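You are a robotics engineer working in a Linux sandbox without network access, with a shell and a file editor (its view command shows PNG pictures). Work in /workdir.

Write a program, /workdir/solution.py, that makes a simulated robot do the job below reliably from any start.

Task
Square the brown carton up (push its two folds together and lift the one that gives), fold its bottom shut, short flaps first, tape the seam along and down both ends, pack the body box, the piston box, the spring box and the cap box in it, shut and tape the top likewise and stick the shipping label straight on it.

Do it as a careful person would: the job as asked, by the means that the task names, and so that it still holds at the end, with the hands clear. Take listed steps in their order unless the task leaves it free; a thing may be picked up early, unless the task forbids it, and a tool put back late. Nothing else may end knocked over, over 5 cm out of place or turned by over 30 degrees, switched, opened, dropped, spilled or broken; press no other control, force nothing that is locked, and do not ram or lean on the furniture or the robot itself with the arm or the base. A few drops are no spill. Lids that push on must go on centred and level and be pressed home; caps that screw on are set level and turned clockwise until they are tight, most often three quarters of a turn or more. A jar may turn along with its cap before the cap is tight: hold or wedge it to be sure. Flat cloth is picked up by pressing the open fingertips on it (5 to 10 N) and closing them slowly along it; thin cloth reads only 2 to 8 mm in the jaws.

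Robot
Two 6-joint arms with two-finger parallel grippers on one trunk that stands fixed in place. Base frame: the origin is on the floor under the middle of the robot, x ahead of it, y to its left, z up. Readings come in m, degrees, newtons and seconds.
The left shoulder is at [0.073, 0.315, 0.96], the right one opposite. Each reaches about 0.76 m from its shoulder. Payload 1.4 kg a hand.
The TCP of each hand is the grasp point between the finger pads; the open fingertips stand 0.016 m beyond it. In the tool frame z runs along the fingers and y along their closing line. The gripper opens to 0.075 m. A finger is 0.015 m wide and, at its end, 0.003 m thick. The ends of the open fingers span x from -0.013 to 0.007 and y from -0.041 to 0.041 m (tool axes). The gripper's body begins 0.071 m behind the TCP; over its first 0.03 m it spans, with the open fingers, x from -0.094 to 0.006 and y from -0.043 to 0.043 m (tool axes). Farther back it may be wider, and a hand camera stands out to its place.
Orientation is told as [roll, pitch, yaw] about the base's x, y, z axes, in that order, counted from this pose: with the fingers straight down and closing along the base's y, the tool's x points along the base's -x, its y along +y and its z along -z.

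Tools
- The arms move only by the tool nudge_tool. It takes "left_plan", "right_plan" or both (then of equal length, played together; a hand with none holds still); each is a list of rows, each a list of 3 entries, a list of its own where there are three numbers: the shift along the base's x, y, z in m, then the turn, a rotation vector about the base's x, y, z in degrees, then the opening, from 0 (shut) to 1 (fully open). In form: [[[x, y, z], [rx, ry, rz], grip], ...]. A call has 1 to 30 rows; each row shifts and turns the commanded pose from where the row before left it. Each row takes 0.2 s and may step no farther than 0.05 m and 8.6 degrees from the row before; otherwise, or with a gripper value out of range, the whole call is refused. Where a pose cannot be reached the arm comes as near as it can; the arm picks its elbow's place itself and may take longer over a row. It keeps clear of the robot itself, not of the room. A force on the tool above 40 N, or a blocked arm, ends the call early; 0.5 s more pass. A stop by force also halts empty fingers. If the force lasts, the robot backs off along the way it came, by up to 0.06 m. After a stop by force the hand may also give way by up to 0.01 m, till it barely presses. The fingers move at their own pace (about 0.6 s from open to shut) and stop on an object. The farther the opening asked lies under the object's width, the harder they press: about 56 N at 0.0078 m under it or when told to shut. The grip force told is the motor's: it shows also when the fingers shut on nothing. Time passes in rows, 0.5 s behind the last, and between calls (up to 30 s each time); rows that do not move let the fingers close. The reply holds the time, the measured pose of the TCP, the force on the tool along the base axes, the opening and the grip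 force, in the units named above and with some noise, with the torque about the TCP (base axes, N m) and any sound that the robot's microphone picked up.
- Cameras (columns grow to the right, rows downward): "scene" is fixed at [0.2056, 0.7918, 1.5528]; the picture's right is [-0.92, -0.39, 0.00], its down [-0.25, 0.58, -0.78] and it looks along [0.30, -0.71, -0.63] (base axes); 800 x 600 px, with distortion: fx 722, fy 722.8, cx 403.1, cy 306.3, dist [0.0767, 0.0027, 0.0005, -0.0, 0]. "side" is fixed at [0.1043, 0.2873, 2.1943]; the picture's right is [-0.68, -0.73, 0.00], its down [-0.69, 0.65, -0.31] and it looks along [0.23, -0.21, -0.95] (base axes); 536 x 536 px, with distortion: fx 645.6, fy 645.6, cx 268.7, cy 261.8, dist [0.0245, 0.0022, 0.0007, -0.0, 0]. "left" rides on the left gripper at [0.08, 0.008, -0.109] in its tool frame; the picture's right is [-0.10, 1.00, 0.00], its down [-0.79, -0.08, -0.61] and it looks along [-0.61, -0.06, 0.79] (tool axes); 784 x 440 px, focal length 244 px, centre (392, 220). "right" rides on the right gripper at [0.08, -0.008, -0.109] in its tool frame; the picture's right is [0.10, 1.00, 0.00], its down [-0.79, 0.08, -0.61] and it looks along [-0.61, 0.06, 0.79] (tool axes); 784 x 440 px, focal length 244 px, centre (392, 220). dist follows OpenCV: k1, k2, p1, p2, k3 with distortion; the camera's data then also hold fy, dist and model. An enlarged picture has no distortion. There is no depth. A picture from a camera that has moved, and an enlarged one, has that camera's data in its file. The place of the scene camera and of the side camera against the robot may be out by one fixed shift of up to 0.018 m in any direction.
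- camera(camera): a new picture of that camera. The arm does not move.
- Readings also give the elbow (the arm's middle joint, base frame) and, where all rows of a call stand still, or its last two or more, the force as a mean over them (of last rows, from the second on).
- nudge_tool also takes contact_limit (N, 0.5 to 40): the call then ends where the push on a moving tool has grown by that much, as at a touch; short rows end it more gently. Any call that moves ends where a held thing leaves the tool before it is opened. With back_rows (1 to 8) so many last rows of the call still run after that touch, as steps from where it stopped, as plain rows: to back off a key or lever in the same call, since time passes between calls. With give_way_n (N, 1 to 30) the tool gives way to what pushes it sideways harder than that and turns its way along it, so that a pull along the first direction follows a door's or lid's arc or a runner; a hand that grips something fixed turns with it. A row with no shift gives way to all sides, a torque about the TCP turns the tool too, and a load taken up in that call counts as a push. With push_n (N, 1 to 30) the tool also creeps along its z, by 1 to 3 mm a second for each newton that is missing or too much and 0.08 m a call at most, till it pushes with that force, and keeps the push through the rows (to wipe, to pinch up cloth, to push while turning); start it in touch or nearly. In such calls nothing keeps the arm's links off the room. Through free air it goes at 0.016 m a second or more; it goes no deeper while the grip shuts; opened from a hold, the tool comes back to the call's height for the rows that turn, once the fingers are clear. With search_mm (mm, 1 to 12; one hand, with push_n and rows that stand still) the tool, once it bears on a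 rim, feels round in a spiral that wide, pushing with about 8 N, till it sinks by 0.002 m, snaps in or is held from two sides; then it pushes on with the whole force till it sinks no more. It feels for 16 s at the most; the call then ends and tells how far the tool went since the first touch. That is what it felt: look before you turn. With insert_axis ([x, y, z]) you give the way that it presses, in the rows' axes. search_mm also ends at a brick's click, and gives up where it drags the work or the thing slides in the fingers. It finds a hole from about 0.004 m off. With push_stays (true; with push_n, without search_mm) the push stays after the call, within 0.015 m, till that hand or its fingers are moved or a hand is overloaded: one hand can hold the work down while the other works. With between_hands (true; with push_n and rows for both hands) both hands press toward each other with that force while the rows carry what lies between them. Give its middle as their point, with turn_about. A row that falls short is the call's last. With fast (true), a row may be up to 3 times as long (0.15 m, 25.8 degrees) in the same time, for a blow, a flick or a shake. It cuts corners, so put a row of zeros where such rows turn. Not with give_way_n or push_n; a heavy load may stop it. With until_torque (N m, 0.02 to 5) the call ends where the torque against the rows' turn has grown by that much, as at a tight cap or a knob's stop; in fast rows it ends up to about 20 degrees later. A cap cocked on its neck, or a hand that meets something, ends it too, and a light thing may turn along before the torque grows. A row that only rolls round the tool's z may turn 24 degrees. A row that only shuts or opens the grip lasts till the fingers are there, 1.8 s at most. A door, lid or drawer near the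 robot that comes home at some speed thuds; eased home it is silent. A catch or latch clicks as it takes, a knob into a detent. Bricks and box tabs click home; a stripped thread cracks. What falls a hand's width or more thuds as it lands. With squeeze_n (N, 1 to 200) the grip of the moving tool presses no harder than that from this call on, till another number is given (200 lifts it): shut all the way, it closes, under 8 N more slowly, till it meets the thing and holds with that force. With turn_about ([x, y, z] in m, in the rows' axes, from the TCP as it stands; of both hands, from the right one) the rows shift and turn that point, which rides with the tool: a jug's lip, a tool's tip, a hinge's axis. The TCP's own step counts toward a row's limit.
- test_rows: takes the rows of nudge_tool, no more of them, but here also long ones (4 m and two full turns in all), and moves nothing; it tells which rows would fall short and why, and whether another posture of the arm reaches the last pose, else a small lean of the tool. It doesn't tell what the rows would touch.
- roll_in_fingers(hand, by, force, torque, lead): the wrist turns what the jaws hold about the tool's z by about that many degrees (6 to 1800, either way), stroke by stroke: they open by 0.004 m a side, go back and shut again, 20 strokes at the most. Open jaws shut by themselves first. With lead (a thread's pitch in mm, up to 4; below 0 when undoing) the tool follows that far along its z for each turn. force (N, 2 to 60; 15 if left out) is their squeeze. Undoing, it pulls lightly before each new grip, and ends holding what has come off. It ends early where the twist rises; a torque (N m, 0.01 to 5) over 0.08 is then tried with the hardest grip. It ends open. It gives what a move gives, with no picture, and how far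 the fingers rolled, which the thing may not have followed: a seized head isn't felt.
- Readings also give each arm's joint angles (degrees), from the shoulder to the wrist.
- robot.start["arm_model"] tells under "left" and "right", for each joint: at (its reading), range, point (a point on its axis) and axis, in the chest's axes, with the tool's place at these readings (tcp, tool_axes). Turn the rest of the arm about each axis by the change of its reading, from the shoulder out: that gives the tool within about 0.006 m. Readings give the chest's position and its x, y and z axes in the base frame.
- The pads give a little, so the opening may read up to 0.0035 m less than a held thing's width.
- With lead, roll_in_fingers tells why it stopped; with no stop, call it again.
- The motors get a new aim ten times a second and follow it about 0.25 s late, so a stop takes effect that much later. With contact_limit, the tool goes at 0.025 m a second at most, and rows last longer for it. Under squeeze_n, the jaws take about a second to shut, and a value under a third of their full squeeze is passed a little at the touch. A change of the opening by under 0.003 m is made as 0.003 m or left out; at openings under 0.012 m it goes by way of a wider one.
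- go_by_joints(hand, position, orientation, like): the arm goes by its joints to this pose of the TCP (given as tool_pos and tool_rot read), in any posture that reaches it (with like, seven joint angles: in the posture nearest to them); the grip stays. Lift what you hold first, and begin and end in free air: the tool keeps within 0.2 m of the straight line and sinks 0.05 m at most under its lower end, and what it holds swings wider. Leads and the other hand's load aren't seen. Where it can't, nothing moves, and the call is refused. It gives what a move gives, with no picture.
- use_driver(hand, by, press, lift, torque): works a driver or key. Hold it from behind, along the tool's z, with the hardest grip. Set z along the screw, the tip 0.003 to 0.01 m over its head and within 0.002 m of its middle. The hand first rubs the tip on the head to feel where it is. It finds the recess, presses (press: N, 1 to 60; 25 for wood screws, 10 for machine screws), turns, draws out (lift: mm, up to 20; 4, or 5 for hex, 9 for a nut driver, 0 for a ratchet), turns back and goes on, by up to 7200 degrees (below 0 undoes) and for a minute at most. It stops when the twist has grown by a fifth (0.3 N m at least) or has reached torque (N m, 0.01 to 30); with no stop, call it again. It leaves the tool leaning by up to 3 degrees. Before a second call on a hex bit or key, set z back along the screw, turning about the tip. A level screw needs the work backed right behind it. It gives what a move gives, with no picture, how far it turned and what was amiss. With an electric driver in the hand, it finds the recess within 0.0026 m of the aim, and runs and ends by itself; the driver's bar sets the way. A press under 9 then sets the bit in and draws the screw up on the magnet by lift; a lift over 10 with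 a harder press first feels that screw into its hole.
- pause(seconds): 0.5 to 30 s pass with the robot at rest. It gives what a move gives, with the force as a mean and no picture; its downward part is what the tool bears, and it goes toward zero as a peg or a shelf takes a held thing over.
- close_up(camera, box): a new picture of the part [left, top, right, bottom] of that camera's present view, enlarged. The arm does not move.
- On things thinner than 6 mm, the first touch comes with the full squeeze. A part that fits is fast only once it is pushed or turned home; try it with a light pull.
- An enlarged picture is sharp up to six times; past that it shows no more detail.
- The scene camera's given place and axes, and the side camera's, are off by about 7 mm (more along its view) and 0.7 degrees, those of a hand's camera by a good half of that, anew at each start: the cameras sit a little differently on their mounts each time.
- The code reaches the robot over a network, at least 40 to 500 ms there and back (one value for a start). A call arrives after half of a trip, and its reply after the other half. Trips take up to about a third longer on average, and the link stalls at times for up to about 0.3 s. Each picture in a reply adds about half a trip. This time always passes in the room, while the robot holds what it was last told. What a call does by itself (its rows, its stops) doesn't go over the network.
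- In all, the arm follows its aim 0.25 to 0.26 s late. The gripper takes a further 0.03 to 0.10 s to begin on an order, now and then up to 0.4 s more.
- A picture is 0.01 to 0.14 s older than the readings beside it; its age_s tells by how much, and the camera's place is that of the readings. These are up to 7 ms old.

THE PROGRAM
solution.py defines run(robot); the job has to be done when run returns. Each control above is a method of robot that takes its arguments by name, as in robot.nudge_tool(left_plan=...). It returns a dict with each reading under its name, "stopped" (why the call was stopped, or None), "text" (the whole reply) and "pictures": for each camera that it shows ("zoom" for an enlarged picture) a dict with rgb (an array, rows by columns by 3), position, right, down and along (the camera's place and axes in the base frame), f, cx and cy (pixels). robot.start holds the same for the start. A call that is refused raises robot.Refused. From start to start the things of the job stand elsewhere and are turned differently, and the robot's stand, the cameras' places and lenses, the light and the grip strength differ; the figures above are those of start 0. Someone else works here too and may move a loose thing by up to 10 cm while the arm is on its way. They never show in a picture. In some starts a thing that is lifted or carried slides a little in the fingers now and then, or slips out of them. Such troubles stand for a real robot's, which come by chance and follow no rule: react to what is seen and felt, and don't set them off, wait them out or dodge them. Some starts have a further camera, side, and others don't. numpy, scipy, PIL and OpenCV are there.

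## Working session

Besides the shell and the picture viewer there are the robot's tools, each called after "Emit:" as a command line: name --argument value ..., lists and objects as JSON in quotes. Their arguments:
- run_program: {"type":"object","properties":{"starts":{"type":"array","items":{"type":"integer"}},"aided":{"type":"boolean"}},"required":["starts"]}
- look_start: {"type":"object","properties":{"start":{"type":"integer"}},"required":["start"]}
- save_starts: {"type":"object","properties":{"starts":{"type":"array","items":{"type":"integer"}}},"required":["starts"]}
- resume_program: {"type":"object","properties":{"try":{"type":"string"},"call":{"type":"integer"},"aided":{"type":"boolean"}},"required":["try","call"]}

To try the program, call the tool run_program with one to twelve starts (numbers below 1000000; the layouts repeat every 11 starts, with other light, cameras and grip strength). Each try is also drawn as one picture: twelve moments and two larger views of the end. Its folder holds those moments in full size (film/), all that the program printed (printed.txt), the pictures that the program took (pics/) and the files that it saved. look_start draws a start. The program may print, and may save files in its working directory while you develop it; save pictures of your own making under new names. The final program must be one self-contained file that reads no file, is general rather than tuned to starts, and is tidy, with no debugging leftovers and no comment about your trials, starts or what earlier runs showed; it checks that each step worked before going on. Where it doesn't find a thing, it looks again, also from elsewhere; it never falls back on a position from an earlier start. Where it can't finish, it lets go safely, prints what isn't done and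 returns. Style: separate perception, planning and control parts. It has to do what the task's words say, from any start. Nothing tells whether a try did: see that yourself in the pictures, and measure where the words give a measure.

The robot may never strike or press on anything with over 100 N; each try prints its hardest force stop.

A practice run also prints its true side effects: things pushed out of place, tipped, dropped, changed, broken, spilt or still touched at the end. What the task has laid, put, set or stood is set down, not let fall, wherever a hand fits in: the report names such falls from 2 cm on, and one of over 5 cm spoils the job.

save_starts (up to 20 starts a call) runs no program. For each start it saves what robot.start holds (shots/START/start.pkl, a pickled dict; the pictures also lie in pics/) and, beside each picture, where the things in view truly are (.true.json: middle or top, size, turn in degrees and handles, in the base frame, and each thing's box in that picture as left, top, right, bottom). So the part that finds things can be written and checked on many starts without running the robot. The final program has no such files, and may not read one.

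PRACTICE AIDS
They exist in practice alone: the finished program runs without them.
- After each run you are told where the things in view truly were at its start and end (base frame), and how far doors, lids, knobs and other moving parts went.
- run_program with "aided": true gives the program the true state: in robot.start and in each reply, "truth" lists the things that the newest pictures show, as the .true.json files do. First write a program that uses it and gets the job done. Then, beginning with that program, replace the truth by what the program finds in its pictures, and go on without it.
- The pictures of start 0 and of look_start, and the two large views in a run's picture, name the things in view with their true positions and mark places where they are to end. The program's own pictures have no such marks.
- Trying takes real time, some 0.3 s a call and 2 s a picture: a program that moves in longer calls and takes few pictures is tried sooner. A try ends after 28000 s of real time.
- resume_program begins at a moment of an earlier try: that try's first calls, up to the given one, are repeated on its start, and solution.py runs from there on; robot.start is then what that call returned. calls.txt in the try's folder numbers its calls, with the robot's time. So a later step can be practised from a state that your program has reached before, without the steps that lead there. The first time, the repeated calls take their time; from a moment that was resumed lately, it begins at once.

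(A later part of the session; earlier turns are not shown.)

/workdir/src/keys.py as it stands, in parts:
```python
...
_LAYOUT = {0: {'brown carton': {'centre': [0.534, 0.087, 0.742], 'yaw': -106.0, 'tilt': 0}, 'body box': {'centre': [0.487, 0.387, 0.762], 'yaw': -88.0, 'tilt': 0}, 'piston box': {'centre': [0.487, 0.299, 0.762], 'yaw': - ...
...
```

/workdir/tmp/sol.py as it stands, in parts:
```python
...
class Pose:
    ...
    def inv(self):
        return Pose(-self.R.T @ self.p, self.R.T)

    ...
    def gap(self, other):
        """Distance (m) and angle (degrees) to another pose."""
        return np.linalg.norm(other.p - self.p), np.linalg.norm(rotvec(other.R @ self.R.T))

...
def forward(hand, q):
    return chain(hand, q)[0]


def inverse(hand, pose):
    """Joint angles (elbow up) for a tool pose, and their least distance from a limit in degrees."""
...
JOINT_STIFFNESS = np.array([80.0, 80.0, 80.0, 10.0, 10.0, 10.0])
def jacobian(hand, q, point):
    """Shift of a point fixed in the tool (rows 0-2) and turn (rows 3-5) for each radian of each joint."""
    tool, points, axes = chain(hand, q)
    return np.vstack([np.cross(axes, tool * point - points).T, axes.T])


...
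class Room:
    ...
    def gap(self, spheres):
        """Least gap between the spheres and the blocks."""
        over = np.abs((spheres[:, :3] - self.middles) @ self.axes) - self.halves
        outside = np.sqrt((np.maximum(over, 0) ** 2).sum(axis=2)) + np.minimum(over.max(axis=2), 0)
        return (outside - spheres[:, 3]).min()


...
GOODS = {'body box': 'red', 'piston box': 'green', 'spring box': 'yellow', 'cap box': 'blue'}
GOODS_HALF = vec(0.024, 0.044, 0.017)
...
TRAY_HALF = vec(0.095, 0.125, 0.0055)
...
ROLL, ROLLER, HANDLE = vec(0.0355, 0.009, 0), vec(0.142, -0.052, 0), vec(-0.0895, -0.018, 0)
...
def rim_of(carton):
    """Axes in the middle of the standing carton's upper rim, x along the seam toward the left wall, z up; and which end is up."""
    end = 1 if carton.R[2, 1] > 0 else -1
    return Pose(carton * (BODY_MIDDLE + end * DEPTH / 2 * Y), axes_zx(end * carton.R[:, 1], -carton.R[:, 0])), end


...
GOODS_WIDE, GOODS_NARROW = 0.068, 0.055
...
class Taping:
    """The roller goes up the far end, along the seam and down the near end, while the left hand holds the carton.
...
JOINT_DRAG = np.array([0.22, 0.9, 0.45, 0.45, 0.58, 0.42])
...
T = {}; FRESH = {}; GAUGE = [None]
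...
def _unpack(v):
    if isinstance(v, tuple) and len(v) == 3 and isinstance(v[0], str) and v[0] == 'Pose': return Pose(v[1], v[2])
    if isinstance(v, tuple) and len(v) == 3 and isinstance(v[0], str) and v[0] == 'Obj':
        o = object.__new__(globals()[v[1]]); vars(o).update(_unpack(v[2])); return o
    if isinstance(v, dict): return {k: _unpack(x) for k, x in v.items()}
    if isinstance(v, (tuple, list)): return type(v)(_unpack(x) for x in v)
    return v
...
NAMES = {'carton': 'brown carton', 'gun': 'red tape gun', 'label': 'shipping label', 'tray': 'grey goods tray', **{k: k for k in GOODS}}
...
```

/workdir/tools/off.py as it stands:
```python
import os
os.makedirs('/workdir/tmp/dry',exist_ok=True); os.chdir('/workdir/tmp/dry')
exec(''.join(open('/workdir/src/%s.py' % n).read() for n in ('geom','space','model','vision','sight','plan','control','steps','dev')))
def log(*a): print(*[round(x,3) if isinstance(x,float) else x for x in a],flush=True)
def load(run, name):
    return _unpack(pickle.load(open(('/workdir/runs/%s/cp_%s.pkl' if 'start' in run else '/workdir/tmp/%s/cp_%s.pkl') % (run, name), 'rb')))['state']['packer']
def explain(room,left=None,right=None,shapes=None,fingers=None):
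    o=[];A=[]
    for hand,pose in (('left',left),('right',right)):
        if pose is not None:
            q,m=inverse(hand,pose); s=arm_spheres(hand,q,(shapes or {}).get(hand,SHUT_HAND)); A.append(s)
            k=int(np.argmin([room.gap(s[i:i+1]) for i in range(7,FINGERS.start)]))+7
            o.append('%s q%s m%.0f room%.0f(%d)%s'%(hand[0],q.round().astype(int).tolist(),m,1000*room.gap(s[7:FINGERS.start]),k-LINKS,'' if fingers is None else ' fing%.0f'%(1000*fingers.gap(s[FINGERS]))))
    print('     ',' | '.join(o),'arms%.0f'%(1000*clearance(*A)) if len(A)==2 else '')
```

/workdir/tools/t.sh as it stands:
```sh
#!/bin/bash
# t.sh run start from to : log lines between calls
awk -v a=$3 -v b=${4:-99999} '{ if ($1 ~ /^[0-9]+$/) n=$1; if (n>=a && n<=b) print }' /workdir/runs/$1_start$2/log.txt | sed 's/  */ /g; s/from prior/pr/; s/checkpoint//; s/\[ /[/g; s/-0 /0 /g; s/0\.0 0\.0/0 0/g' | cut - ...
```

```bash
cd /workdir; sed -n 136,193p src/steps.py; cat > tmp/o5.py <<'EOF'
exec(open('/workdir/tools/off.py').read())
np.set_printoptions(suppress=True, linewidth=200)
def lag(P, pose, force, last, point):
    hand='right'; q=inverse(hand,pose)[0]; step=q-inverse(hand,last)[0]
    sl=jacobian(hand,q,point)[:3]
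    mid,wt=P.gun_in_hand*GUN_MIDDLE if 'GUN_MIDDLE' in globals() else P.gun_in_hand.p, 4.0
    tb=jacobian(hand,q,mid)[2]*wt; tf=sl.T@force; d=JOINT_DRAG*np.sign(step)
    f=lambda dq: np.array(forward(hand,q+dq).gap(pose))*(1000,1)
    D=lambda t: np.degrees(t/JOINT_STIFFNESS)
    return 'sag %s +press %s +drag %s dq %s'%(f(D(tb)).round(1), f(D(tb+tf)).round(1), f(D(tb+tf)+d).round(1), (D(tb+tf)+d).round(1))
for run, cp in (('071_start33','long-1'),('071_start41','long-1'),('071_start35','long-1'),('071_start35','long1')):
    P = load(run, cp); w = P.world; P.gun_in_hand = P.taping_grasp.inv()
    plan = Taping(rim_of(w.carton)[0], P.taping_grasp, 14,7.7,56,.06,80,-41.8,-61.6)
    print(run); last=plan.hand(plan.END,-plan.DROP,56); pt=P.gun_in_hand*ROLLER
    for tilt,press in ((50, 3.0), (46, 3.0), (42, 3.0), (38, 3.5), (34, 4.5)):
        h = plan.hand(plan.END + 0.0004 * (46 - tilt), -plan.DROP, tilt)
        print('  ',tilt, lag(P,h,-press*plan.rim.R[:,0],last,pt)); last=h
    a,b=plan.hand(-plan.END-0.012,-plan.DROP-0.01),plan.hand(-plan.END-0.012,-plan.DROP)
    print('   far', lag(P,b,np.zeros(3),a,pt))
EOF
python3 tmp/o5.py
```

```text
    # The tape gun

    def take_gun(self, grasp):
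        arms, world = self.arms, self.world
        self.close_in('gun', lambda: arms.travel(world.room(), right=(world.gun * grasp).shifted(0.075 * Z), grips={'right': GUN_GRIP}), 0.012)
        hand = world.gun * grasp
        arms.move(right=[hand.shifted(0.05 * Z), hand], step=0.02)
        arms.settle('right', within=0.003)
        arms.set_grip(right=0)
        if not 0.014 < arms.width('right') < 0.03:
            raise Failed('the tape gun is not in the hand')
        self.gun_in_hand = arms.pose('right').inv() * world.gun
        arms.held['right'] = placed(self.gun_in_hand, GUN_SPHERES)
        arms.load['right'] = self.gun_in_hand.p, GUN_WEIGHT
        self.taken, world.gun = ('gun', world.gun, grasp), None
        arms.move(right=[arms.pose('right').shifted(0.02 * Z), hand.shifted(0.085 * Z)], step=0.015)

    def put_gun(self, pose):
        arms, world = self.arms, self.world
        hand = pose * self.gun_in_hand.inv()
        arms.travel(world.room(), right=hand.shifted(0.085 * Z))
        arms.move(right=hand.shifted(0.012 * Z), step=0.02)
        arms.settle('right', within=0.004)
        arms.load['right'] = self.gun_in_hand.p, 0.0
        arms.move(right=hand, step=0.005)
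        arms.load['right'] = arms.held['right'] = self.taken = None
        world.gun = pose
        arms.set_grip(right=GUN_GRIP)
        arms.move(right=hand.shifted(0.075 * Z))
        self.find('gun')

    def move_gun(self, grasp, place):
        self.take_gun(grasp)
        self.put_gun(place)

    def turn_gun_round(self):
        """Leave the gun at its stand, where the hand can take it the way round that taping needs."""
        world = self.world

        def go():
            world.gun_home = world.gun
            self.stand, self.taping_grasp = plan_gun_stand(world)
            place, grasp = plan_gun_turn(world, self.taping_grasp)
            self.arms.travel(world.room(), REST['left'], (world.gun * grasp).shifted(0.075 * Z), {'left': 0, 'right': GUN_GRIP})
            return grasp, place

        self.attempt(self.move_gun, *self.close_in('gun', go, 0.015))
        self.attempt(self.move_gun, self.taping_grasp, self.stand)

    def put_gun_back(self):
        world = self.world
        self.find('carton')
        place, grasp = plan_gun_turn(world, self.taping_grasp)
        self.attempt(self.move_gun, self.taping_grasp, place)
        self.attempt(self.move_gun, grasp, world.gun_home)

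    # Squaring the carton up

071_start33
   50 sag [45.9  9.2] +press [57.9 12.7] +drag [65.3 13.2] dq [-1.1 -2.2 -2.  -6.6  2.5 -4.7]
   46 sag [46.3  9.3] +press [59.7 13.2] +drag [67.2 13.7] dq [-1.1 -2.2 -2.  -6.8  2.5 -4.8]
   42 sag [46.4  9.3] +press [61.3 13.7] +drag [68.8 14.2] dq [-1.1 -2.3 -2.1 -7.   2.5 -4.9]
   38 sag [46.2  9.3] +press [65.6 15. ] +drag [73.1 15.5] dq [-1.3 -2.3 -2.2 -7.5  3.1 -5.5]
   34 sag [45.7  9.3] +press [73.5 17.5] +drag [69.2 16.3] dq [-1.6 -0.6 -2.4 -8.4  4.1 -6.8]
   far sag [41.8  8.3] +press [41.8  8.3] +drag [53.3  9.2] dq [ 0.  -2.7 -1.7 -3.9 -0.6 -0.9]
071_start41
   50 sag [42.7  8.3] +press [50.9 10.8] +drag [57.9 11.2] dq [-1.1 -2.1 -1.8 -5.7  2.8 -4.7]
   46 sag [43.8  8.5] +press [53.5 11.4] +drag [60.6 11.9] dq [-1.1 -2.1 -1.9 -6.   2.8 -4.8]
   42 sag [44.6  8.7] +press [56.  12.1] +drag [63.1 12.5] dq [-1.1 -2.1 -2.  -6.3  2.8 -4.8]
   38 sag [44.9  8.8] +press [60.7 13.4] +drag [67.8 13.9] dq [-1.2 -2.2 -2.1 -6.8  3.4 -5.5]
   34 sag [44.9  8.9] +press [68.6 15.8] +drag [64.8 14.7] dq [-1.5 -0.4 -2.2 -7.7  4.5 -6.8]
   far sag [39.7  8.2] +press [39.7  8.2] +drag [50.5  9. ] dq [ 0.  -2.6 -1.7 -3.9 -0.9 -0.9]
071_start35
   50 sag [41.6  8.1] +press [50.6 10.8] +drag [57.  11.2] dq [-1.  -2.  -1.9 -5.9  3.  -4.6]
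   46 sag [42.8  8.4] +press [53.7 11.5] +drag [60.1 12. ] dq [-1.  -2.  -2.  -6.3  3.  -4.7]
   42 sag [43.4  8.6] +press [56.4 12.3] +drag [63.  12.8] dq [-1.  -2.  -2.1 -6.6  3.  -4.8]
   38 sag [43.6  8.7] +press [61.6 13.9] +drag [58.3 12.8] dq [-1.1 -0.3 -2.2 -7.3  3.6 -5.4]
   34 sag [43.4  8.8] +press [70.3 16.5] +drag [67.  15.4] dq [-1.3 -0.3 -2.3 -8.4  4.7 -6.7]
   far sag [36.6  7.8] +press [36.6  7.8] +drag [47.   8.6] dq [ 0.  -2.6 -1.7 -3.5 -1.3 -0.9]
071_start35
   50 sag [32.6  6. ] +press [34.6  7.2] +drag [36.3  6.8] dq [-1.2 -2.  -0.3 -3.1  3.3 -4.6]
   46 sag [34.4  6.4] +press [37.1  7.7] +drag [43.8  7.8] dq [-1.2 -2.  -1.3 -3.4  3.4 -4.7]
   42 sag [36.3  6.7] +press [39.7  8.2] +drag [46.6  8.4] dq [-1.2 -2.  -1.4 -3.7  3.4 -4.8]
   38 sag [38.  7.] +press [44.1  9.3] +drag [50.9  9.5] dq [-1.3 -2.1 -1.5 -4.   4.  -5.4]
   34 sag [39.6  7.3] +press [51.1 11.3] +drag [57.6 11.4] dq [-1.7 -2.1 -1.6 -4.4  5.2 -6.7]
   far sag [42.7  8.3] +press [42.7  8.3] +drag [52.9  9.2] dq [ 0.  -2.5 -1.7 -4.3 -0.6 -0.9]
```

```bash
cd /workdir; export CUT=190; tools/t.sh 071 36 388 437; sed -n 575,676p src/steps.py
```

```text
389 pack_all t749 R 300 -360 1032 e 0 0 2/0 -1 0 F 0 0 1 w42
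 see 393 carton 0.88 (siscleri) at [0.435 0.059 0.792] h76 pr [-0. 1.] 0.1 open 89/89 ERR -0.1 3.6 1.3 | -0.1 0.4 -0.2
 plan pack body box (1, 1) [-0.028 21.491 0.051 0.031 13.995 -6. 2.612 -0.011 0.037 0.483 0.703 -0.417] 0.366
 plan goods turn body box [0.042 0.042 88.554 -0.006 0.638] 0.867
394 <lambda> t758 L 391 442 825 e -3 1 -3/0 0 0 F -2 -1 0 w74
395 move t759 L 393 444 825 e -1 2 -3/0 0 0 F -2 -1 -2 w68
 see 399 body box 0.82 (siscleri) at [0.389 0.442 0.762] h92 pr [1. 0.] 0.1 tilt 0 ERR 2.2 5.8 0.0 | 0 0 -0.5 !!
400 move t763 L 395 444 780 e 0 3 2/0 0 0 F 0 0 0 w68
401 move t764 L 396 443 779 e 1 1 1/0 0 0 F 1 2 2 w68
402 move t768 L 393 440 774 e -2 -2 -4/0 0 0 F 0 0 2 w47
404 move t770 L 395 441 831 e 0 -1 -2/0 0 0 F 2 1 -1 w47
 held 405 body box 0.939 506 0
406 move t774 L 407 442 832 e -1 -1 -1/0 0 0 F 1 0 0 w47
 held 407 body box 0.782 506 1
408 move t777 L 409 444 801 e 1 0 15/-1 -1 1 F 0 2 8 w47
409 move t778 L 409 446 788 e 1 3 2/0 -1 0 F 0 3 7 w47
410 move t779 L 408 446 786 e 0 2 -0/0 0 0 F 0 2 6 w47
411 move t780 L 408 445 785 e 1 2 -1/1 0 0 F 0 2 6 w47
412 move t782 L 408 445 784 e 1 2 7/1 0 0 F -1 3 14 w47
413 move t783 L 395 433 762 e -12 -11 -15/-1 3 -1 F 1 0 1 w68
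414 move t785 L 402 436 814 e -6 -8 -14/0 2 -1 F 1 0 0 w68
 see 418 body box 0.29/0.29/0.31/0.30 (siscleri) at [0.402 0.388 0.762] h-179 pr [-5. -50.] 0.7 tilt 26 ERR -0.1 -49.4 -18.0 | 0 0 4.7 !!
419 find t795 L 300 361 1033 e 0 1 3/0 -1 0 F 1 0 1 w68 | R 299 -360 1025 e -1 0 -5/0 0 0 F 0 1 -2 w42
 see 423 body box 0.40/0.40/0.41/0.40 (siscleri) at [0.408 0.443 0.762] h-180 pr [1. 5.] 0.3 tilt 26 ERR 5.8 5.6 -18.0 | 0 0 3.7 !!
 plan look [0. -0. -0.01 -1.9 -26.3 110. ] 0.541
424 find t802 L 344 542 960 e -1 0 -1/0 0 0 F 0 -1 0 w68
 see 428 body box 0.43/0.43/0.43/0.43 (siscleri) at [0.408 0.444 0.762] h-180 pr [1. 6.] 0.1 tilt 26 ERR 6.0 6.9 -18.0 | 0 0 3.9 !!
429 find t808 L 300 361 1033 e 0 1 3/0 0 0 F 0 0 1 w68
 plan look [-0. -0. 0. 47.25 3.28 96.84] 0.534
430 find t814 R 361 286 956 e 0 0 -2/-1 0 0 F -2 -2 0 w42
 see 434 body box 0.45/0.46/0.45/0.46 (siscleri) at [0.408 0.443 0.762] h180 pr [0. 5.] 0.5 tilt 26 ERR 5.7 6.2 -18.0 | 0 0 3.5 !!
435 find t824 R 303 -360 1033 e 3 0 3/0 -1 0 F 1 0 0 w42
!! RETRY 435 pack the body box is not to be seen
436 move t825 L 299 361 1033 e 0 0 1/0 0 0 F 1 0 0 w68 | R 304 -361 1034 e 1 0 1/0 -1 0 F 0 0 0 w42
437 move t827 L 299 361 1034 e 0 0 2/0 0 0 F 0 0 -2 w75
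    # Packing

    def take_goods(self, name, grasp):
        arms, world = self.arms, self.world
        self.close_in(name, lambda: arms.travel(world.room(), left=(world.goods[name] * grasp).shifted(0.05 * Z), grips={'left': GOODS_WIDE / FULL_OPENING}), 0.012)
        hand = world.goods[name] * grasp
        arms.move(left=[hand.shifted(0.04 * Z), hand], step=0.015)
        arms.settle('left', within=0.002)
        arms.move(grips={'left': 0}, hold=6, squeeze_n=GOODS_SQUEEZE)
        if not 0.04 < arms.width('left') < 0.054 and not DRY:
            raise Failed('the %s is not in the hand' % name)
        self.taken, self.patch = (name, world.goods.pop(name), grasp), self.eyes.patch('left', name, grasp.inv())
        arms.held['left'], arms.load['left'] = placed(grasp.inv(), GOODS_SPHERES), (grasp.inv().p, GOODS_WEIGHT)
        arms.move(left=hand.shifted(0.055 * Z), step=0.015)
        self.check_goods()

    def slid(self):
        """Whether the held box no longer lies in the fingers as it was taken."""
        name, _, grasp = self.taken
        patch = self.eyes.patch('left', name, grasp.inv())
        log('   held', _N[0], name, (patch & self.patch).sum() / max(1, (patch | self.patch).sum()), self.patch.sum(), T.get(name, {}).get('tilt'))  #DEV
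        return (patch & self.patch).sum() < 0.6 * (patch | self.patch).sum()

    def check_goods(self):
        if self.slid():
            raise Failed('the box has slid in the fingers')

    def leave_goods(self, hand, sink, opening):
        """From this pose, lower the held box on to what is under it and let go."""
        arms = self.arms
        arms.settle('left', within=0.002)
        if arms.pose('left').p[2] > hand.p[2] + 0.012 and not DRY:
            raise Failed('the box does not go down')
        arms.load['left'] = None
        arms.move(left=hand.shifted(-sink * Z), step=0.005)
        arms.move(grips={'left': opening / FULL_OPENING}, hold=3, squeeze_n=FULL_SQUEEZE)
        arms.held['left'] = self.taken = None

    def return_goods(self, name, place, grasp):
        """Put the held box back. One that hangs from the fingers is set on its far end and laid flat from there."""
        arms, hand, ahead = self.arms, place * grasp, -np.sign(grasp.p[1]) * place.R[:, 1]
        if self.slid():
            arms.held['left'] = np.vstack([arms.held['left'], [(*(arms.pose('left').R[2] * -depth), 0.025) for depth in (0.03, 0.06)]])
            arms.travel(self.world.room(), left=hand.shifted(0.04 * ahead + 0.09 * Z))
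            arms.move(left=hand.shifted(0.04 * ahead + 0.055 * Z), step=0.015)
            arms.move(left=[hand.shifted(0.025 * ahead + 0.04 * Z), hand.shifted(0.008 * ahead + 0.02 * Z)], step=0.005, squeeze_n=8)
        else:
            arms.travel(self.world.room(), left=hand.shifted(0.055 * Z))
        arms.move(left=hand.shifted(0.008 * Z), step=0.006)
        self.leave_goods(hand.shifted(0.008 * Z), 0.009, FULL_OPENING)
        arms.move(left=hand.shifted(0.05 * Z))
        self.world.goods[name] = place
        self.find(name)

    def pack(self, name, quarter):
        arms, world = self.arms, self.world
        if world.holds(name):
            return
        self.find('carton')
        plan, _ = Packing.plan(world, name, quarter)
        facing, mark = plan_goods_grasp(world, name, plan.hold)
        if mark < 0.2:
            place, grasp = plan_goods_turn(world, name, plan.hold)
            self.take_goods(name, grasp)
            arms.move(left=(place * grasp).shifted(0.055 * Z), step=0.02)
            self.taken = name, place, grasp
            self.check_goods()
            arms.move(left=(place * grasp).shifted(0.008 * Z), step=0.02)
            self.leave_goods(arms.goal['left'][0], 0.009, GOODS_WIDE)
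            arms.move(left=(place * grasp).shifted(0.05 * Z))
            world.goods[name] = place
            self.find(name)
            facing, mark = plan_goods_grasp(world, name, plan.hold)
        self.take_goods(name, goods_grasp(facing, *plan.hold))
        way = [plan.box(share) * plan.grasp for share in np.linspace(0, 1, 7)]
        arms.travel(world.room(), left=way[0].shifted(0.01 * Z))
        before = world.carton
        self.eyes.follow('carton')
        if before.gap(world.carton)[0] > 0.01:
            raise Failed('the carton has moved')
        try:
            arms.move(left=way[:2], step=0.015)
            arms.settle('left', within=0.002)
            self.check_goods()
            arms.move(left=way[2:], step=0.012)
            self.check_goods()
            self.leave_goods(way[-1], plan.HOVER + 0.002, GOODS_NARROW)
        except Failed:
            arms.move(left=[pose for pose in way[::-1] if pose.p[2] > arms.pose('left').p[2]] + [way[0].shifted(0.01 * Z)], step=0.02)
            raise
        world.goods[name] = plan.rest
        arms.move(left=way[:0:-1], step=0.02)
        self.eyes.follow(name)
        self.eyes.follow('carton')

    def pack_all(self):
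        self.arms.travel(self.world.room(), right=REST['right'])
        for name, quarter in zip(GOODS, itertools.product((1, -1), repeat=2)):
            self.attempt(self.pack, name, quarter, tries=4)
        self.world.goods = {}

    # Taping
```

```bash
cd /workdir; sed -n 52,100p src/dev.py | cut -c1-200; sed -n 484,570p src/plan.py
```

```text
_CAMS = {}
def project(pic, pts):
    d = np.atleast_2d(pts) - pic['position']; z = d @ pic['along']
    return np.c_[pic['cx'] + pic['f'] * (d @ pic['right']) / z, pic['cy'] + pic['f'] * (d @ pic['down']) / z]
def keep(arms, pic, name):
    Image.fromarray(pic['rgb']).save(name + '.png')
    pickle.dump({'pic': {k: v for k, v in pic.items() if k != 'rgb'}, 'state': {k: v for k, v in arms.reading.items() if k not in ('pictures', 'truth')}, 'truth': dict(T)}, open(name + '.pkl', 'wb'))
def shot(arms, cam, name):
    pic = arms.picture(cam); keep(arms, pic, name); return pic
def zoom(arms, cam, point, radius, name):
    if cam not in _CAMS:
        _CAMS[cam] = (arms.robot.start.get('pictures') or {}).get(cam) or arms.picture(cam)
    pic = _CAMS[cam]
    u, v = project(pic, point)[0]
    s = radius * pic['f'] / np.linalg.norm(point - pic['position'])
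    H, W = pic['rgb'].shape[:2]
    sx, sy = min(s * W / H, W / 2), min(s, H / 2)
    u, v = np.clip(u, sx, W - sx), np.clip(v, sy, H - sy)
    keep(arms, arms.picture(cam, [u - sx, v - sy, u + sx, v + sy]), name)
def _pack(v):
    if isinstance(v, Pose): return ('Pose', v.p, v.R)
    if isinstance(v, dict): return {k: _pack(x) for k, x in v.items()}
    if isinstance(v, (tuple, list)): return type(v)(_pack(x) for x in v)
    if type(v).__module__ not in ('builtins', 'numpy') and hasattr(v, '__dict__'): return ('Obj', type(v).__name__, _pack({k: x for k, x in vars(v).items() if k not in ('arms', 'matches', 'frames') an
    return v
def _unpack(v):
    if isinstance(v, tuple) and len(v) == 3 and isinstance(v[0], str) and v[0] == 'Pose': return Pose(v[1], v[2])
    if isinstance(v, tuple) and len(v) == 3 and isinstance(v[0], str) and v[0] == 'Obj':
        o = object.__new__(globals()[v[1]]); vars(o).update(_unpack(v[2])); return o
    if isinstance(v, dict): return {k: _unpack(x) for k, x in v.items()}
    if isinstance(v, (tuple, list)): return type(v)(_unpack(x) for x in v)
    return v
def checkpoint(name, arms, state):
    log('== checkpoint', name, 'call', _N[0])
    pickle.dump(_pack({'n': _N[0], 'arms': {k: v for k, v in vars(arms).items() if k not in ('robot', 'reading')}, 'state': state, 'gauge': GAUGE[0], 'T': dict(T)}), open('cp_%s.pkl' % name, 'wb'))
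def restore(run, name, arms):
    S = _unpack(pickle.load(open(('/workdir/runs/%s/cp_%s.pkl' if 'start' in run else '/workdir/tmp/%s/cp_%s.pkl') % (run, name), 'rb')))
    GAUGE[0] = S['gauge']; vars(arms).update(S['arms']); _N[0] = S['n']
    if os.getcwd().endswith('dry'):
        arms.robot._r.P = dict(arms.order); arms.reading = arms.robot._r.reply()
    for k, v in S['T'].items(): T.setdefault(k, v)
    return S['state']

NAMES = {'carton': 'brown carton', 'gun': 'red tape gun', 'label': 'shipping label', 'tray': 'grey goods tray', **{k: k for k in GOODS}}
def gauge(P):
    things = P.world.things(); use = [k for k in things if NAMES[k] in T]
    if not use: return
    a = np.array([things[k].p for k in use]); b = np.array([T[NAMES[k]]['centre'] for k in use]); b[:, 2] = a[:, 2]
    u, _, v = np.linalg.svd((b - b.mean(0))[:, :2].T @ (a - a.mean(0))[:, :2]); R = np.eye(3); R[:2, :2] = u @ v


def goods_grasp(facing, along, lean):
    """The tool in a box's axes, across it: so far toward its camera's side and leaning so that the camera rises."""
    return Pose(R=rot(Z, 90 * facing)) * Pose((along, 0, GOODS_HALF[2] - 0.001), axes_zx(rot(Y, -lean) @ -Z, X))


def goods_ease(room, box, grasp):
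    """How well the left hand can take or leave a box here."""
    shapes = {'left': hand_spheres(GOODS_WIDE)}
    return blend([ease(room, (box * grasp).shifted(lift * Z), shapes=shapes) for lift in (0, 0.05)]
                 + [room.gap(placed(box * grasp, shapes['left'])) / 0.008])


def room_without(world, name):
    return Room([TABLE] + world.fixtures() + world.carton_boxes() + [Box(pose, GOODS_HALF) for other, pose in world.goods.items() if other != name])


class Packing:
    """The left hand sets a box down in one quarter of the carton. The hand is nearly as long as the carton,
    so it holds the box by one end and goes in leaning, with its camera toward that quarter's end."""

    SHAPE, HOVER = hand_spheres(GOODS_NARROW), 0.01
    BOUNDS = [(-0.028, -0.005), (8, 25), (0.05, 0.055), (0.031, 0.038), (-14, 14), (-6, 6), (-6, 6), (-0.04, 0.04), (-0.04, 0.04)] + 3 * [(-20, 20)]

    def __init__(self, world, quarter, along, lean, x, y, roll, pitch, yaw, *entry):
        self.hold, rim = (along, lean), rim_of(world.carton)[0]
        self.grasp, turn = goods_grasp(1, along, lean), rot(Z, yaw - 90 * quarter[0])
        axes = turn @ rot(Y, roll) @ rot(X, pitch)
        self.end = rim * Pose((quarter[0] * x, quarter[1] * y, CARD - DEPTH + self.HOVER + np.abs(axes[2]) @ GOODS_HALF), axes)
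        self.rest = rim * Pose((quarter[0] * x, quarter[1] * y, CARD - DEPTH + GOODS_HALF[2]), turn)
        self.above = nudged(self.end, np.array((*entry[:2], DEPTH + FLAP + 0.004, *entry[2:])))
        self.cost = 0.01 * math.hypot(roll, pitch) + 0.003 * np.linalg.norm(entry[2:])

    def box(self, share):
        """The box on its way from over the carton (0) to its floor (1)."""
        pose = self.above.toward(self.end, min(1.0, 1.5 * share))
        return Pose((*pose.p[:2], np.interp(share, (0, 1), (self.above.p[2], self.end.p[2]))), pose.R)

    @classmethod
    def plan(cls, world, name, quarter):
        sides = Room([Box(pose, GOODS_HALF) for other, pose in world.goods.items() if other != name]
                     + [Box(box.frame * Pose(-0.05 * Z), box.half + 0.05 * Z)
                        for key, box in carton_boxes(world.carton, 90, world.flaps).items() if key[1] != -1])

        def score(*values):
            plan, marks = cls(world, quarter, *values), [1.0]
            for share in (0, 0.25, 0.45, 0.65, 0.85, 1):
                q, margin = inverse('left', plan.box(share) * plan.grasp)
                marks += [(margin - 4) / 12, sides.gap(arm_spheres('left', q, cls.SHAPE)[7:]) / 0.01, sides.gap(placed(plan.box(share), GOODS_SPHERES)) / 0.01]
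            return blend(marks) - plan.cost

        values, mark = best(score, cls.BOUNDS, 24, 2, 0.1)
        log('   plan pack', name, quarter, values.round(3), mark)  #DEV
        return cls(world, quarter, *values), mark


def plan_goods_grasp(world, name, hold):
    """The way round in which a box is best taken with this hold, and how well that goes."""
    room = room_without(world, name)
    return max(((facing, goods_ease(room, world.goods[name], goods_grasp(facing, *hold))) for facing in (1, -1)), key=lambda option: option[1])


def plan_goods_turn(world, name, hold):
    """A place on the tray where a box can be taken with this hold, and the grasp that brings it there."""
    room, box = room_without(world, name), world.goods[name]
    others = Room([Box(pose, GOODS_HALF) for other, pose in world.goods.items() if other != name])

    def place(x, y, turn):
        return Pose((*(world.tray * vec(x, y, 0))[:2], box.p[2]), rot(Z, turn) @ box.R)

    def score(facing, x, y, turn, along, lean):
        goal, grasp = place(x, y, turn), goods_grasp(facing, along, lean)
        corners = Box(goal, GOODS_HALF).corners()
        marks = [goods_ease(room, pose, grasp) for pose in (box, goal)] + [max(goods_ease(room, goal, goods_grasp(way, *hold)) for way in (1, -1))]
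        marks += [(others.gap(placed(goal, GOODS_SPHERES)) - 0.008) / 0.01, *((TRAY_HALF - np.abs(world.tray.inv() * corners).max(axis=0))[:2] / 0.008)]
        return blend(marks + [1.0]) - 3 * abs(along)

    facing = plan_goods_grasp(world, name, (0, -15))[0]
    values, mark = best(lambda *values: score(facing, *values), [(-0.06, 0.06), (-0.09, 0.09), (-95, 95), (-0.02, 0.025), (-35, 5)], 16, 2, 0.3)
    log('   plan goods turn', name, values.round(3), mark)  #DEV
    return place(*values[:3]), goods_grasp(facing, *values[3:])


SEAM_OPENING = 0.028
SEAM_HAND = hand_spheres(SEAM_OPENING)
```

```bash
cd /workdir; cat src/sight.py | grep -v '#DEV'
```

```text
# ---------------------------------------------------------------------------
# Perception: the cameras and where things are
# ---------------------------------------------------------------------------

ROBOT_LOOKS = [(Box(Pose((0.02, 0, 0.897)), (0.11, 0.44, 0.028)), 'dark'), (Box(Pose((-0.02, 0, 1.4)), (0.04, 0.04, 0.5)), 'dark')]
FIXED_ERROR, MOUNT_ERROR = [0.01, 0.01, 0.015] + [0.6] * 3, [0.003, 0.003, 0.005] + [0.3] * 3
ARM_ERROR = [0.5, 0.4, 0.4, 2.0, 1.6, 2.4, 0.008, 0.003, 0.002]
ROUGH, FINE = (0.04, 0.025, 0.015), (0.015, 0.008, 0.004, 0.004)


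class Cameras:
    """Takes views, and works out how far the cameras and the arms' joints are from what is told of them."""

    def __init__(self, arms):
        pictures = arms.robot.start['pictures']
        self.fixed = [name for name in ('side', 'scene') if name in pictures]
        self.mount = {hand: arms.pose(hand).inv() * picture_pose(pictures[hand]) for hand in SIDE}
        self.error = {name: np.zeros(6) for name in self.fixed + list(SIDE)}
        self.white = {}

    def take(self, arms, name):
        view = View(name, arms.picture(name), np.vstack([arms.spheres(hand) for hand in SIDE]), self.white.get(name))
        self.white[name] = view.white
        view.pose = self.place(view, self.error, arms.offset)
        return view

    def place(self, view, error, offset):
        name, pose = view.camera, view.given
        if name in SIDE:
            pose = forward(name, true_joints(name, pose * self.mount[name].inv(), offset[name])) * self.mount[name]
        return pose * Pose(error[name][:3], from_rotvec(error[name][3:]))

    def align(self, arms, world, views, reaches):
        """Make all views agree with each other, by the errors of the cameras and joints and the places of the things."""
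        things, names = world.things(), list(self.error)
        spread = np.concatenate([MOUNT_ERROR if name in SIDE else FIXED_ERROR for name in names] + 2 * [ARM_ERROR] + len(things) * [(0.03, 0.03, 15)])
        values = np.concatenate([*self.error.values(), *arms.offset.values(), np.zeros(3 * len(things))])

        def state(trial):
            errors, offsets, moves = np.split(trial, [6 * len(names), -3 * len(things)])
            poses = {name: slid(things[name], *move) for name, move in zip(things, moves.reshape(-1, 3))}
            return dict(zip(names, errors.reshape(-1, 6))), dict(zip(SIDE, offsets.reshape(2, -1))), poses

        def parts(poses):
            return [part for name, pose in poses.items() for part in world.looks(name, pose)]

        def misses(trial):
            error, offset, poses = state(trial)
            frames = frames_of(parts(poses))
            return np.concatenate([match.misses(frames, self.place(match.view, error, offset)) for match in matches])

        for reach in reaches:
            shown = parts(state(values)[2])
            matches = [Matches(view, shown, ROBOT_LOOKS, reach) for view in views]
            values, _ = solve(misses, values, spread, max(1.0, reach / 0.005), 2)
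            self.error, arms.offset, poses = state(values)
            for view in views:
                view.pose = self.place(view, self.error, arms.offset)
        for name, pose in poses.items():
            world.note(name, pose)
        return (np.abs(misses(values)) < 2).sum() / (sum(len(match.expected) for match in matches) + 5)


class Eyes:
    """Keeps the world's things where the cameras see them."""

    LEAST_MARK = {'carton': 0.3, 'gun': 0.25, 'label': 0.25, **dict.fromkeys(GOODS, 0.2), 'tray': 0.1}
    LEAST_SUPPORT, GOOD_SUPPORT = {'gun': 0.35}, 0.65

    def __init__(self, arms, world):
        self.arms, self.world, self.cameras = arms, world, Cameras(arms)
        self.support = 0.0  # the share of the outline that showed of the thing followed last

    def take(self, *names):
        return [self.cameras.take(self.arms, name) for name in names]

    def look(self, name):
        """New views of a thing: from the fixed cameras, and from each hand that bears nothing and faces it."""
        arms, names = self.arms, list(self.cameras.fixed)
        corners = np.vstack([box.corners() for box, _ in self.world.looks(name, self.world.things()[name])])
        for hand in SIDE:
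            right, down, along = ((arms.pose(hand) * self.cameras.mount[hand]).inv() * corners).T
            facing = (np.abs(right) < 1.55 * along) & (down > -0.88 * along) & (down < 0.3 * along) & (along < 0.7)
            if facing.mean() > 0.3 and hand in arms.idle():
                names.append(hand)
        return self.take(*names)

    def others(self, name):
        return ROBOT_LOOKS + [part for other, pose in self.world.things().items() if other != name for part in self.world.looks(other, pose)]

    def discover(self, views):
        """Search the whole bench for the things as they lie before the job. Gives the names of those that do not show."""
        world = self.world
        for name in self.LEAST_MARK:
            if name in world.things() or (name == 'tray' and len(world.goods) < len(GOODS)):
                continue
            lying = Pose((-WIDTH / 2 if name == 'carton' else 0, 0, TABLE_Z + HEIGHTS[name]))
            near, radius = (np.mean([pose.p for pose in world.goods.values()], axis=0), 0.05) if name == 'tray' else ((0.5, 0), 0.8)
            place, mark = search(views, world.looks(name, lying), [box for box, _ in self.others(name)], near, radius)
            if mark > self.LEAST_MARK[name]:
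                world.note(name, place * lying)
                if name == 'carton':
                    self.cameras.align(self.arms, world, views, ROUGH + FINE[1:2])
        return [name for name in self.LEAST_MARK if name not in world.things()]

    def calibrate(self, views):
        """Make many views agree, and read off them what only shows then. Tells whether they do agree."""
        world = self.world
        self.cameras.align(self.arms, world, views, ROUGH + FINE[:2])
        boxes = [box for box, _ in self.others('carton')]
        turned = world.carton * Pose((WIDTH, 0, 0), rot(Z, 180))
        world.carton = max(world.carton, turned, key=lambda pose: self._slit(views, pose, boxes))
        support = self.cameras.align(self.arms, world, views, FINE)
        white = bench_map(views, 'white', TABLE_Z, boxes + world.carton_boxes())[:, np.abs(BENCH_Y - world.tray.p[1] + 0.3) < 0.4]
        rise = np.convolve(white.mean(axis=1), [1, 1, 1, 0, -1, -1, -1], 'same')
        world.edge = BENCH_X[np.where((BENCH_X > 0.19) & (BENCH_X < world.tray.p[0] - TRAY_HALF[1]), rise, -1).argmax()] + 0.008
        world.gun_home = world.gun
        return support > 0.65

    @staticmethod
    def _slit(views, blank, boxes):
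        """How dark a line shows where the upper flaps of a blank in this pose would part."""
        points = blank * np.array([(WIDTH - LENGTH / 2 + x, end * y, 0.011) for x in (-0.012, 0, 0.012) for end in (1, -1) for y in np.linspace(0.06, 0.115, 6)])
        dips = [0.0]
        for view in views:
            left, line, right = view.share('light', view.project(points)[None]).reshape(3, -1)
            dips += list(((left + right) / 2 - line)[view.shows(points, boxes).reshape(3, -1).all(axis=0)])
        return np.mean(dips)

    def _fit(self, name, views, pose, opening, flaps, reaches):
        """A thing's pose, and the carton's opening and flaps, fitted from these; with the share of the outline that shows there."""
        def state(values):
            if len(values) == 3:
                return slid(pose, *values), opening, flaps
            return slid(pose, *values[:3]), opening + values[3], {key: flaps.get(key, 0.0) + more for key, more in zip(FLAPS, values[4:])}

        spread = [0.03, 0.03, 15]
        if name == 'carton' and opening > 5:
            spread += [self.world.slack()] + [3 if abs(wrap(flaps.get(key, 0), 90)) < 15 else 10 for key in FLAPS]
        values, doubt, support = fit(views, lambda values: looks(name, *state(values)), spread, self.others(name), reaches)
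        return support * min(1.0, 0.004 / doubt[:2].max()), *state(values)

    def _guesses(self, name, views, pose, opening, flaps):
        """Poses to fit a thing from that is not where it was: the same way up, wherever its colours show nearby."""
        corners = np.vstack([box.corners() for box, _ in looks(name, pose, opening, flaps)])
        middle = Pose((*(corners.min(axis=0) + corners.max(axis=0))[:2] / 2, 0), rot(Z, heading(pose.R[:, np.abs(pose.R[2]).argmin()])))
        parts = looks(name, middle.inv() * pose, opening, flaps)
        if name == 'carton':
            half = np.abs(middle.inv() * corners).max(axis=0)
            parts = [(Box(Pose((0, 0, (half[2] + TABLE_Z) / 2)), (*half[:2], 0)), 'brown')]
        place, _ = search(views, parts, [box for box, _ in self.others(name)], middle.p, 0.25)
        turn = heading(place.R[:, 0]) - heading(middle.R[:, 0])
        turns = [0, wrap(turn, 180) if name == 'carton' or name in GOODS else turn]
        return [Pose(place.p, rot(Z, turn) @ middle.R) * middle.inv() * pose for turn in turns]

    def follow(self, name, *states, views=None):
        """See where a thing is now. For the carton, further (pose, opening, flaps) that it may have can be given. Tells whether it showed."""
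        world, views = self.world, views or self.look(name)
        states = [(world.things()[name], world.opening, world.flaps), *states]
        fits = [self._fit(name, views, *state, FINE) for state in states]
        if max(found[0] for found in fits) < self.GOOD_SUPPORT:
            for pose, *shape in states:
                fits += [self._fit(name, views, guess, *shape, ROUGH + FINE[1:]) for guess in [pose] + self._guesses(name, views, pose, *shape)]
        self.support, pose, opening, flaps = max(fits, key=lambda found: found[0])
        if self.support < self.LEAST_SUPPORT.get(name, 0.5):
            return False
        world.note(name, pose)
        world.opening, world.flaps = opening, flaps
        return True

    def on_feeder(self):
        """Whether the label still shows on its feeder."""
        points = self.world.label * np.array([(x, y, 0) for x in np.linspace(-0.025, 0.025, 4) for y in np.linspace(0, 0.045, 4)])
        boxes = [box for box, _ in self.others('label')]
        white = np.concatenate([view.share('white', view.project(points)[None])[0][view.shows(points, boxes)] for view in self.look('label')])
        return len(white) > 4 and white.mean() > 0.4

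    def laid_label(self, place):
        """The pose of the label near this place on the carton, or None if it does not show there."""
        def shape(values):
            return [(Box(slid(place, *values), LABEL_HALF), 'white')]

        values, _, support = fit(self.look('carton'), shape, [0.03, 0.03, 15], ROBOT_LOOKS, ROUGH[1:] + FINE[1:])
        return slid(place, *values) if support > 0.35 else None

    def patch(self, hand, name, place):
        """Which spots of a hand's picture, round about the box that it holds at this place, have that box's colour."""
        view = self.cameras.take(self.arms, hand)
        corners = view.project(Box(self.arms.pose(hand) * place, GOODS_HALF + 0.012).corners())
        grid = np.meshgrid(*np.linspace(corners.min(axis=0), corners.max(axis=0), 48).T)
        return view.share(GOODS[name], np.dstack(grid)) > 0.5
```

```bash
cd /workdir; cat > tmp/o6.py <<'EOF'
exec(open('/workdir/tools/off.py').read())
import glob
for f in sorted(glob.glob('/workdir/runs/071_start36/cp_*.pkl'), key=lambda f: pickle.load(open(f,'rb'))['n']):
    S=_unpack(pickle.load(open(f,'rb'))); t=S['T']; w=S['state']['packer'].world
    print(f[-14:], S['n'], [(np.round(t[k]['centre'],3).tolist(), round(t[k]['yaw'])) for k in ('body box','piston box')], w.goods['piston box'].p.round(3))
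print(GOODS_HALF, TRAY_HALF, GOODS_WIDE)
EOF
python3 tmp/o6.py; ls runs/071_start36/pics | awk -F_ '$1>=388 && $1<=420' | grep png | tr '\n' ' '; sed -n 14,135p src/steps.py
```

```text
/cp_survey.pkl 56 [([0.387, 0.437, 0.762], -88), ([0.401, 0.376, 0.762], -97)] [0.397 0.352 0.762]
t36/cp_gun.pkl 97 [([0.387, 0.437, 0.762], -88), ([0.401, 0.376, 0.762], -97)] [0.397 0.352 0.762]
6/cp_blank.pkl 114 [([0.387, 0.437, 0.762], -88), ([0.401, 0.376, 0.762], -97)] [0.397 0.352 0.762]
/cp_square.pkl 155 [([0.387, 0.437, 0.762], -88), ([0.401, 0.376, 0.762], -97)] [0.397 0.352 0.762]
rt36/cp_up.pkl 176 [([0.387, 0.437, 0.762], -88), ([0.401, 0.376, 0.762], -97)] [0.397 0.352 0.762]
cp_short-1.pkl 213 [([0.387, 0.437, 0.762], -88), ([0.401, 0.376, 0.762], -97)] [0.397 0.352 0.762]
p_turned-1.pkl 230 [([0.387, 0.437, 0.762], -88), ([0.401, 0.376, 0.762], -97)] [0.397 0.352 0.762]
/cp_long-1.pkl 286 [([0.387, 0.437, 0.762], -88), ([0.401, 0.376, 0.762], -97)] [0.397 0.352 0.762]
/cp_bottom.pkl 343 [([0.387, 0.437, 0.762], -88), ([0.401, 0.376, 0.762], -97)] [0.397 0.352 0.762]
36/cp_over.pkl 364 [([0.387, 0.437, 0.762], -88), ([0.401, 0.376, 0.762], -97)] [0.397 0.352 0.762]
/cp_placed.pkl 388 [([0.387, 0.437, 0.762], -88), ([0.401, 0.376, 0.762], -97)] [0.397 0.352 0.762]
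[0.024 0.044 0.017] [0.095 0.125 0.005] 0.068
391_side.png 392_scene.png 393_left.png 394_right.png 398_side.png 399_scene.png 400_left.png 401_right.png 415_side.png 416_scene.png 417_left.png 418_right.png 420_side.png class Packer:
    def __init__(self, robot):
        self.arms, self.world = Arms(robot), World()
        self.eyes = Eyes(self.arms, self.world)
        self.stand = self.taping_grasp = self.gun_in_hand = self.seam_hold = self.patch = None
        self.taken = None  # the thing in a hand: its name, where it lay and how it is held
        self.maybe = []  # further states (pose, opening, flaps) that a mishap may have left the carton in

    # Mishaps

    def attempt(self, step, *args, tries=3):
        """Do a step; after a mishap, let go and do it again."""
        for count in range(1, tries + 1):
            try:
                if count > 1:
                    self.let_go()
                self.maybe = []
                return step(*args)
            except Failed as trouble:
                if count == tries:
                    raise
                print('Trying again:', trouble)
                log('!! RETRY', _N[0], step.__name__, trouble)  #DEV

    def let_go(self):
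        """Take the hands off the work, put back what they hold, and see how the carton stands."""
        arms, world = self.arms, self.world
        arms.point, stopped_at = dict.fromkeys(SIDE, FINGERTIP), {hand: arms.pose(hand) for hand in SIDE}
        for hand in SIDE:
            if arms.held[hand] is None or arms.width(hand) < 0.01:
                arms.held[hand] = arms.load[hand] = None
        arms.move(**stopped_at)
        for hand in SIDE:
            if hand in arms.idle():
                arms.move(grips={hand: min(1.0, (arms.width(hand) + 0.02) / FULL_OPENING)}, hold=3, squeeze_n=FULL_SQUEEZE)
            else:
                arms.set_grip(**{hand: 0})
        self.withdraw(**{hand: 0.02 * Z - 0.04 * arms.pose(hand).R[:, 2] if hand in arms.idle() else 0.05 * Z for hand in SIDE})
        self.eyes.follow('carton', *self.maybe)
        arms.travel(world.room(), **{hand: REST[hand] for hand in arms.idle()})
        if self.taken:
            self.put_back(stopped_at, *self.taken)
        self.find('carton', *self.maybe)

    def put_back(self, stopped_at, name, place, grasp):
        """Return a thing to where it lay, or see where it is if it has left the hand."""
        arms, hand = self.arms, 'right' if name == 'gun' else 'left'
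        if arms.held[hand] is None:
            self.taken = None
            below = stopped_at[hand] * grasp.inv()
            self.world.note(name, Pose((*below.p[:2], place.p[2]), rot(Z, heading(below.R[:, 0]))))
            self.find(name, (place, self.world.opening, self.world.flaps))
        elif name == 'gun':
            self.put_gun(place)
        else:
            self.return_goods(name, place, grasp)
        arms.travel(self.world.room(), **REST)

    # Looking and getting about

    def survey(self):
        """Find all things, and tune the cameras and the arms to each other on them."""
        arms, eyes, views = self.arms, self.eyes, []
        for lookout in LOOKOUTS:
            arms.travel(UNKNOWN_ROOM, **lookout)
            views += eyes.take(*eyes.cameras.fixed, *SIDE)
            missing = eyes.discover(views)
            if not missing:
                break
        else:
            raise Failed('the %s is not to be seen' % missing[0])
        world = self.world
        arms.travel(world.room(), **REST)
        for hand in SIDE:
            for pose in plan_survey(world, hand, arms.joints(hand), 12):
                arms.travel(world.room(), **{hand: pose})
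                views += eyes.take(hand)
            arms.travel(world.room(), **{hand: REST[hand]})
        if not eyes.calibrate(views):
            raise Failed('the pictures do not agree')
        gauge(self)  #DEV

    def find(self, name, *states):
        """See where a thing is; where it does not show, look again from elsewhere."""
        arms, world = self.arms, self.world
        if self.eyes.follow(name, *states):
            return
        idle, target = arms.idle(), world.things()[name].p
        arms.travel(world.room(), **{hand: REST[hand] for hand in idle})
        if self.eyes.follow(name, *states):
            return
        for hand in idle:
            arms.travel(world.room(), **{hand: plan_look(world.room(), hand, target, target + (-0.14, 0.2 * SIDE[hand], 0.27), arms.shape(hand))})
            found = self.eyes.follow(name, *states)
            arms.travel(world.room(), **{hand: REST[hand]})
            if found:
                return
        raise Failed('the %s is not to be seen' % name)

    def close_in(self, name, go, within=0.005):
        """Plan and go near a thing by `go`, and anew if it is then seen elsewhere. Gives what `go` gives."""
        for _ in range(4):
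            before, plan = self.world.things()[name], go()
            goals = dict(self.arms.goal)
            self.find(name)
            distance, angle = before.gap(self.world.things()[name])
            if distance + 0.001 * angle < within and all(goals[hand] is self.arms.goal[hand] for hand in SIDE):
                return plan
            log('   ! moved', name, distance, angle)  #DEV
        raise Failed('the %s does not stay in place' % name)

    def approach(self, grips, **goals):
        """Travel to free poses near the given ones; each goal is a pose and the way to stand off from it."""
        room = self.world.room()
        self.arms.travel(room, **{hand: standing_off(room, hand, *goal, hand_spheres(grips[hand] * FULL_OPENING)) for hand, goal in goals.items()},
                         grips=grips)

    def withdraw(self, **shifts):
        """Take the hands off the work, each about this way."""
        arms, room = self.arms, self.world.room()
        arms.move(**{hand: standing_off(room, hand, arms.goal[hand][0], shift, arms.shape(hand)) for hand, shift in shifts.items()}, step=0.02)
```

```bash
cd /workdir; cat > tmp/o7.py <<'EOF'
exec(open('/workdir/tools/off.py').read())
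import glob
for d in sorted(glob.glob('/workdir/runs/0[67][0-9]_start*')):
    fs=glob.glob(d+'/cp_*.pkl')
    if not any('survey' in f for f in fs): continue
    n=int(d.split('start')[1]); L=_LAYOUT[n%11] if '_LAYOUT' in globals() else None
    if L is None:
        exec(open('/workdir/src/keys.py').read()); L=_LAYOUT[n%11]
    last={k:np.array(L[v]['centre']) for k,v in NAMES.items() if v in L}; out=[]
    for S,f in sorted([(pickle.load(open(f,'rb')),f) for f in fs], key=lambda s:s[0]['n']):
        name=f.split('cp_')[1][:-4]
        for k,v in NAMES.items():
            if v not in S['T'] or k not in last: continue
            p=np.array(S['T'][v]['centre']); dd=np.linalg.norm((p-last[k])[:2]); last[k]=p
            if dd>0.012 and (name=='survey' or (k=='carton' and name=='gun') or (k in GOODS and name!='packed' and S['n']<420) or k=='tray' or (k=='label' and name!='label' and S['n']<700)): out.append('%s@%s %.0f'%(k,name,1000*dd))
    if out: print(d[-11:], out)
EOF
python3 tmp/o7.py; grep "! moved" runs/071_start*/log.txt runs/069_start*/log.txt | sed 's/runs.//; s/.log.txt://; s/  */ /g' | tr '\n' ';'
```

```text
069_start34 ['piston box@survey 30']
071_start36 ['piston box@survey 30']
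071_start34 ! moved body box 0.031 2.551;071_start39 ! moved spring box 0.062 3.52;071_start43 ! moved piston box 0.093 2.434;
```

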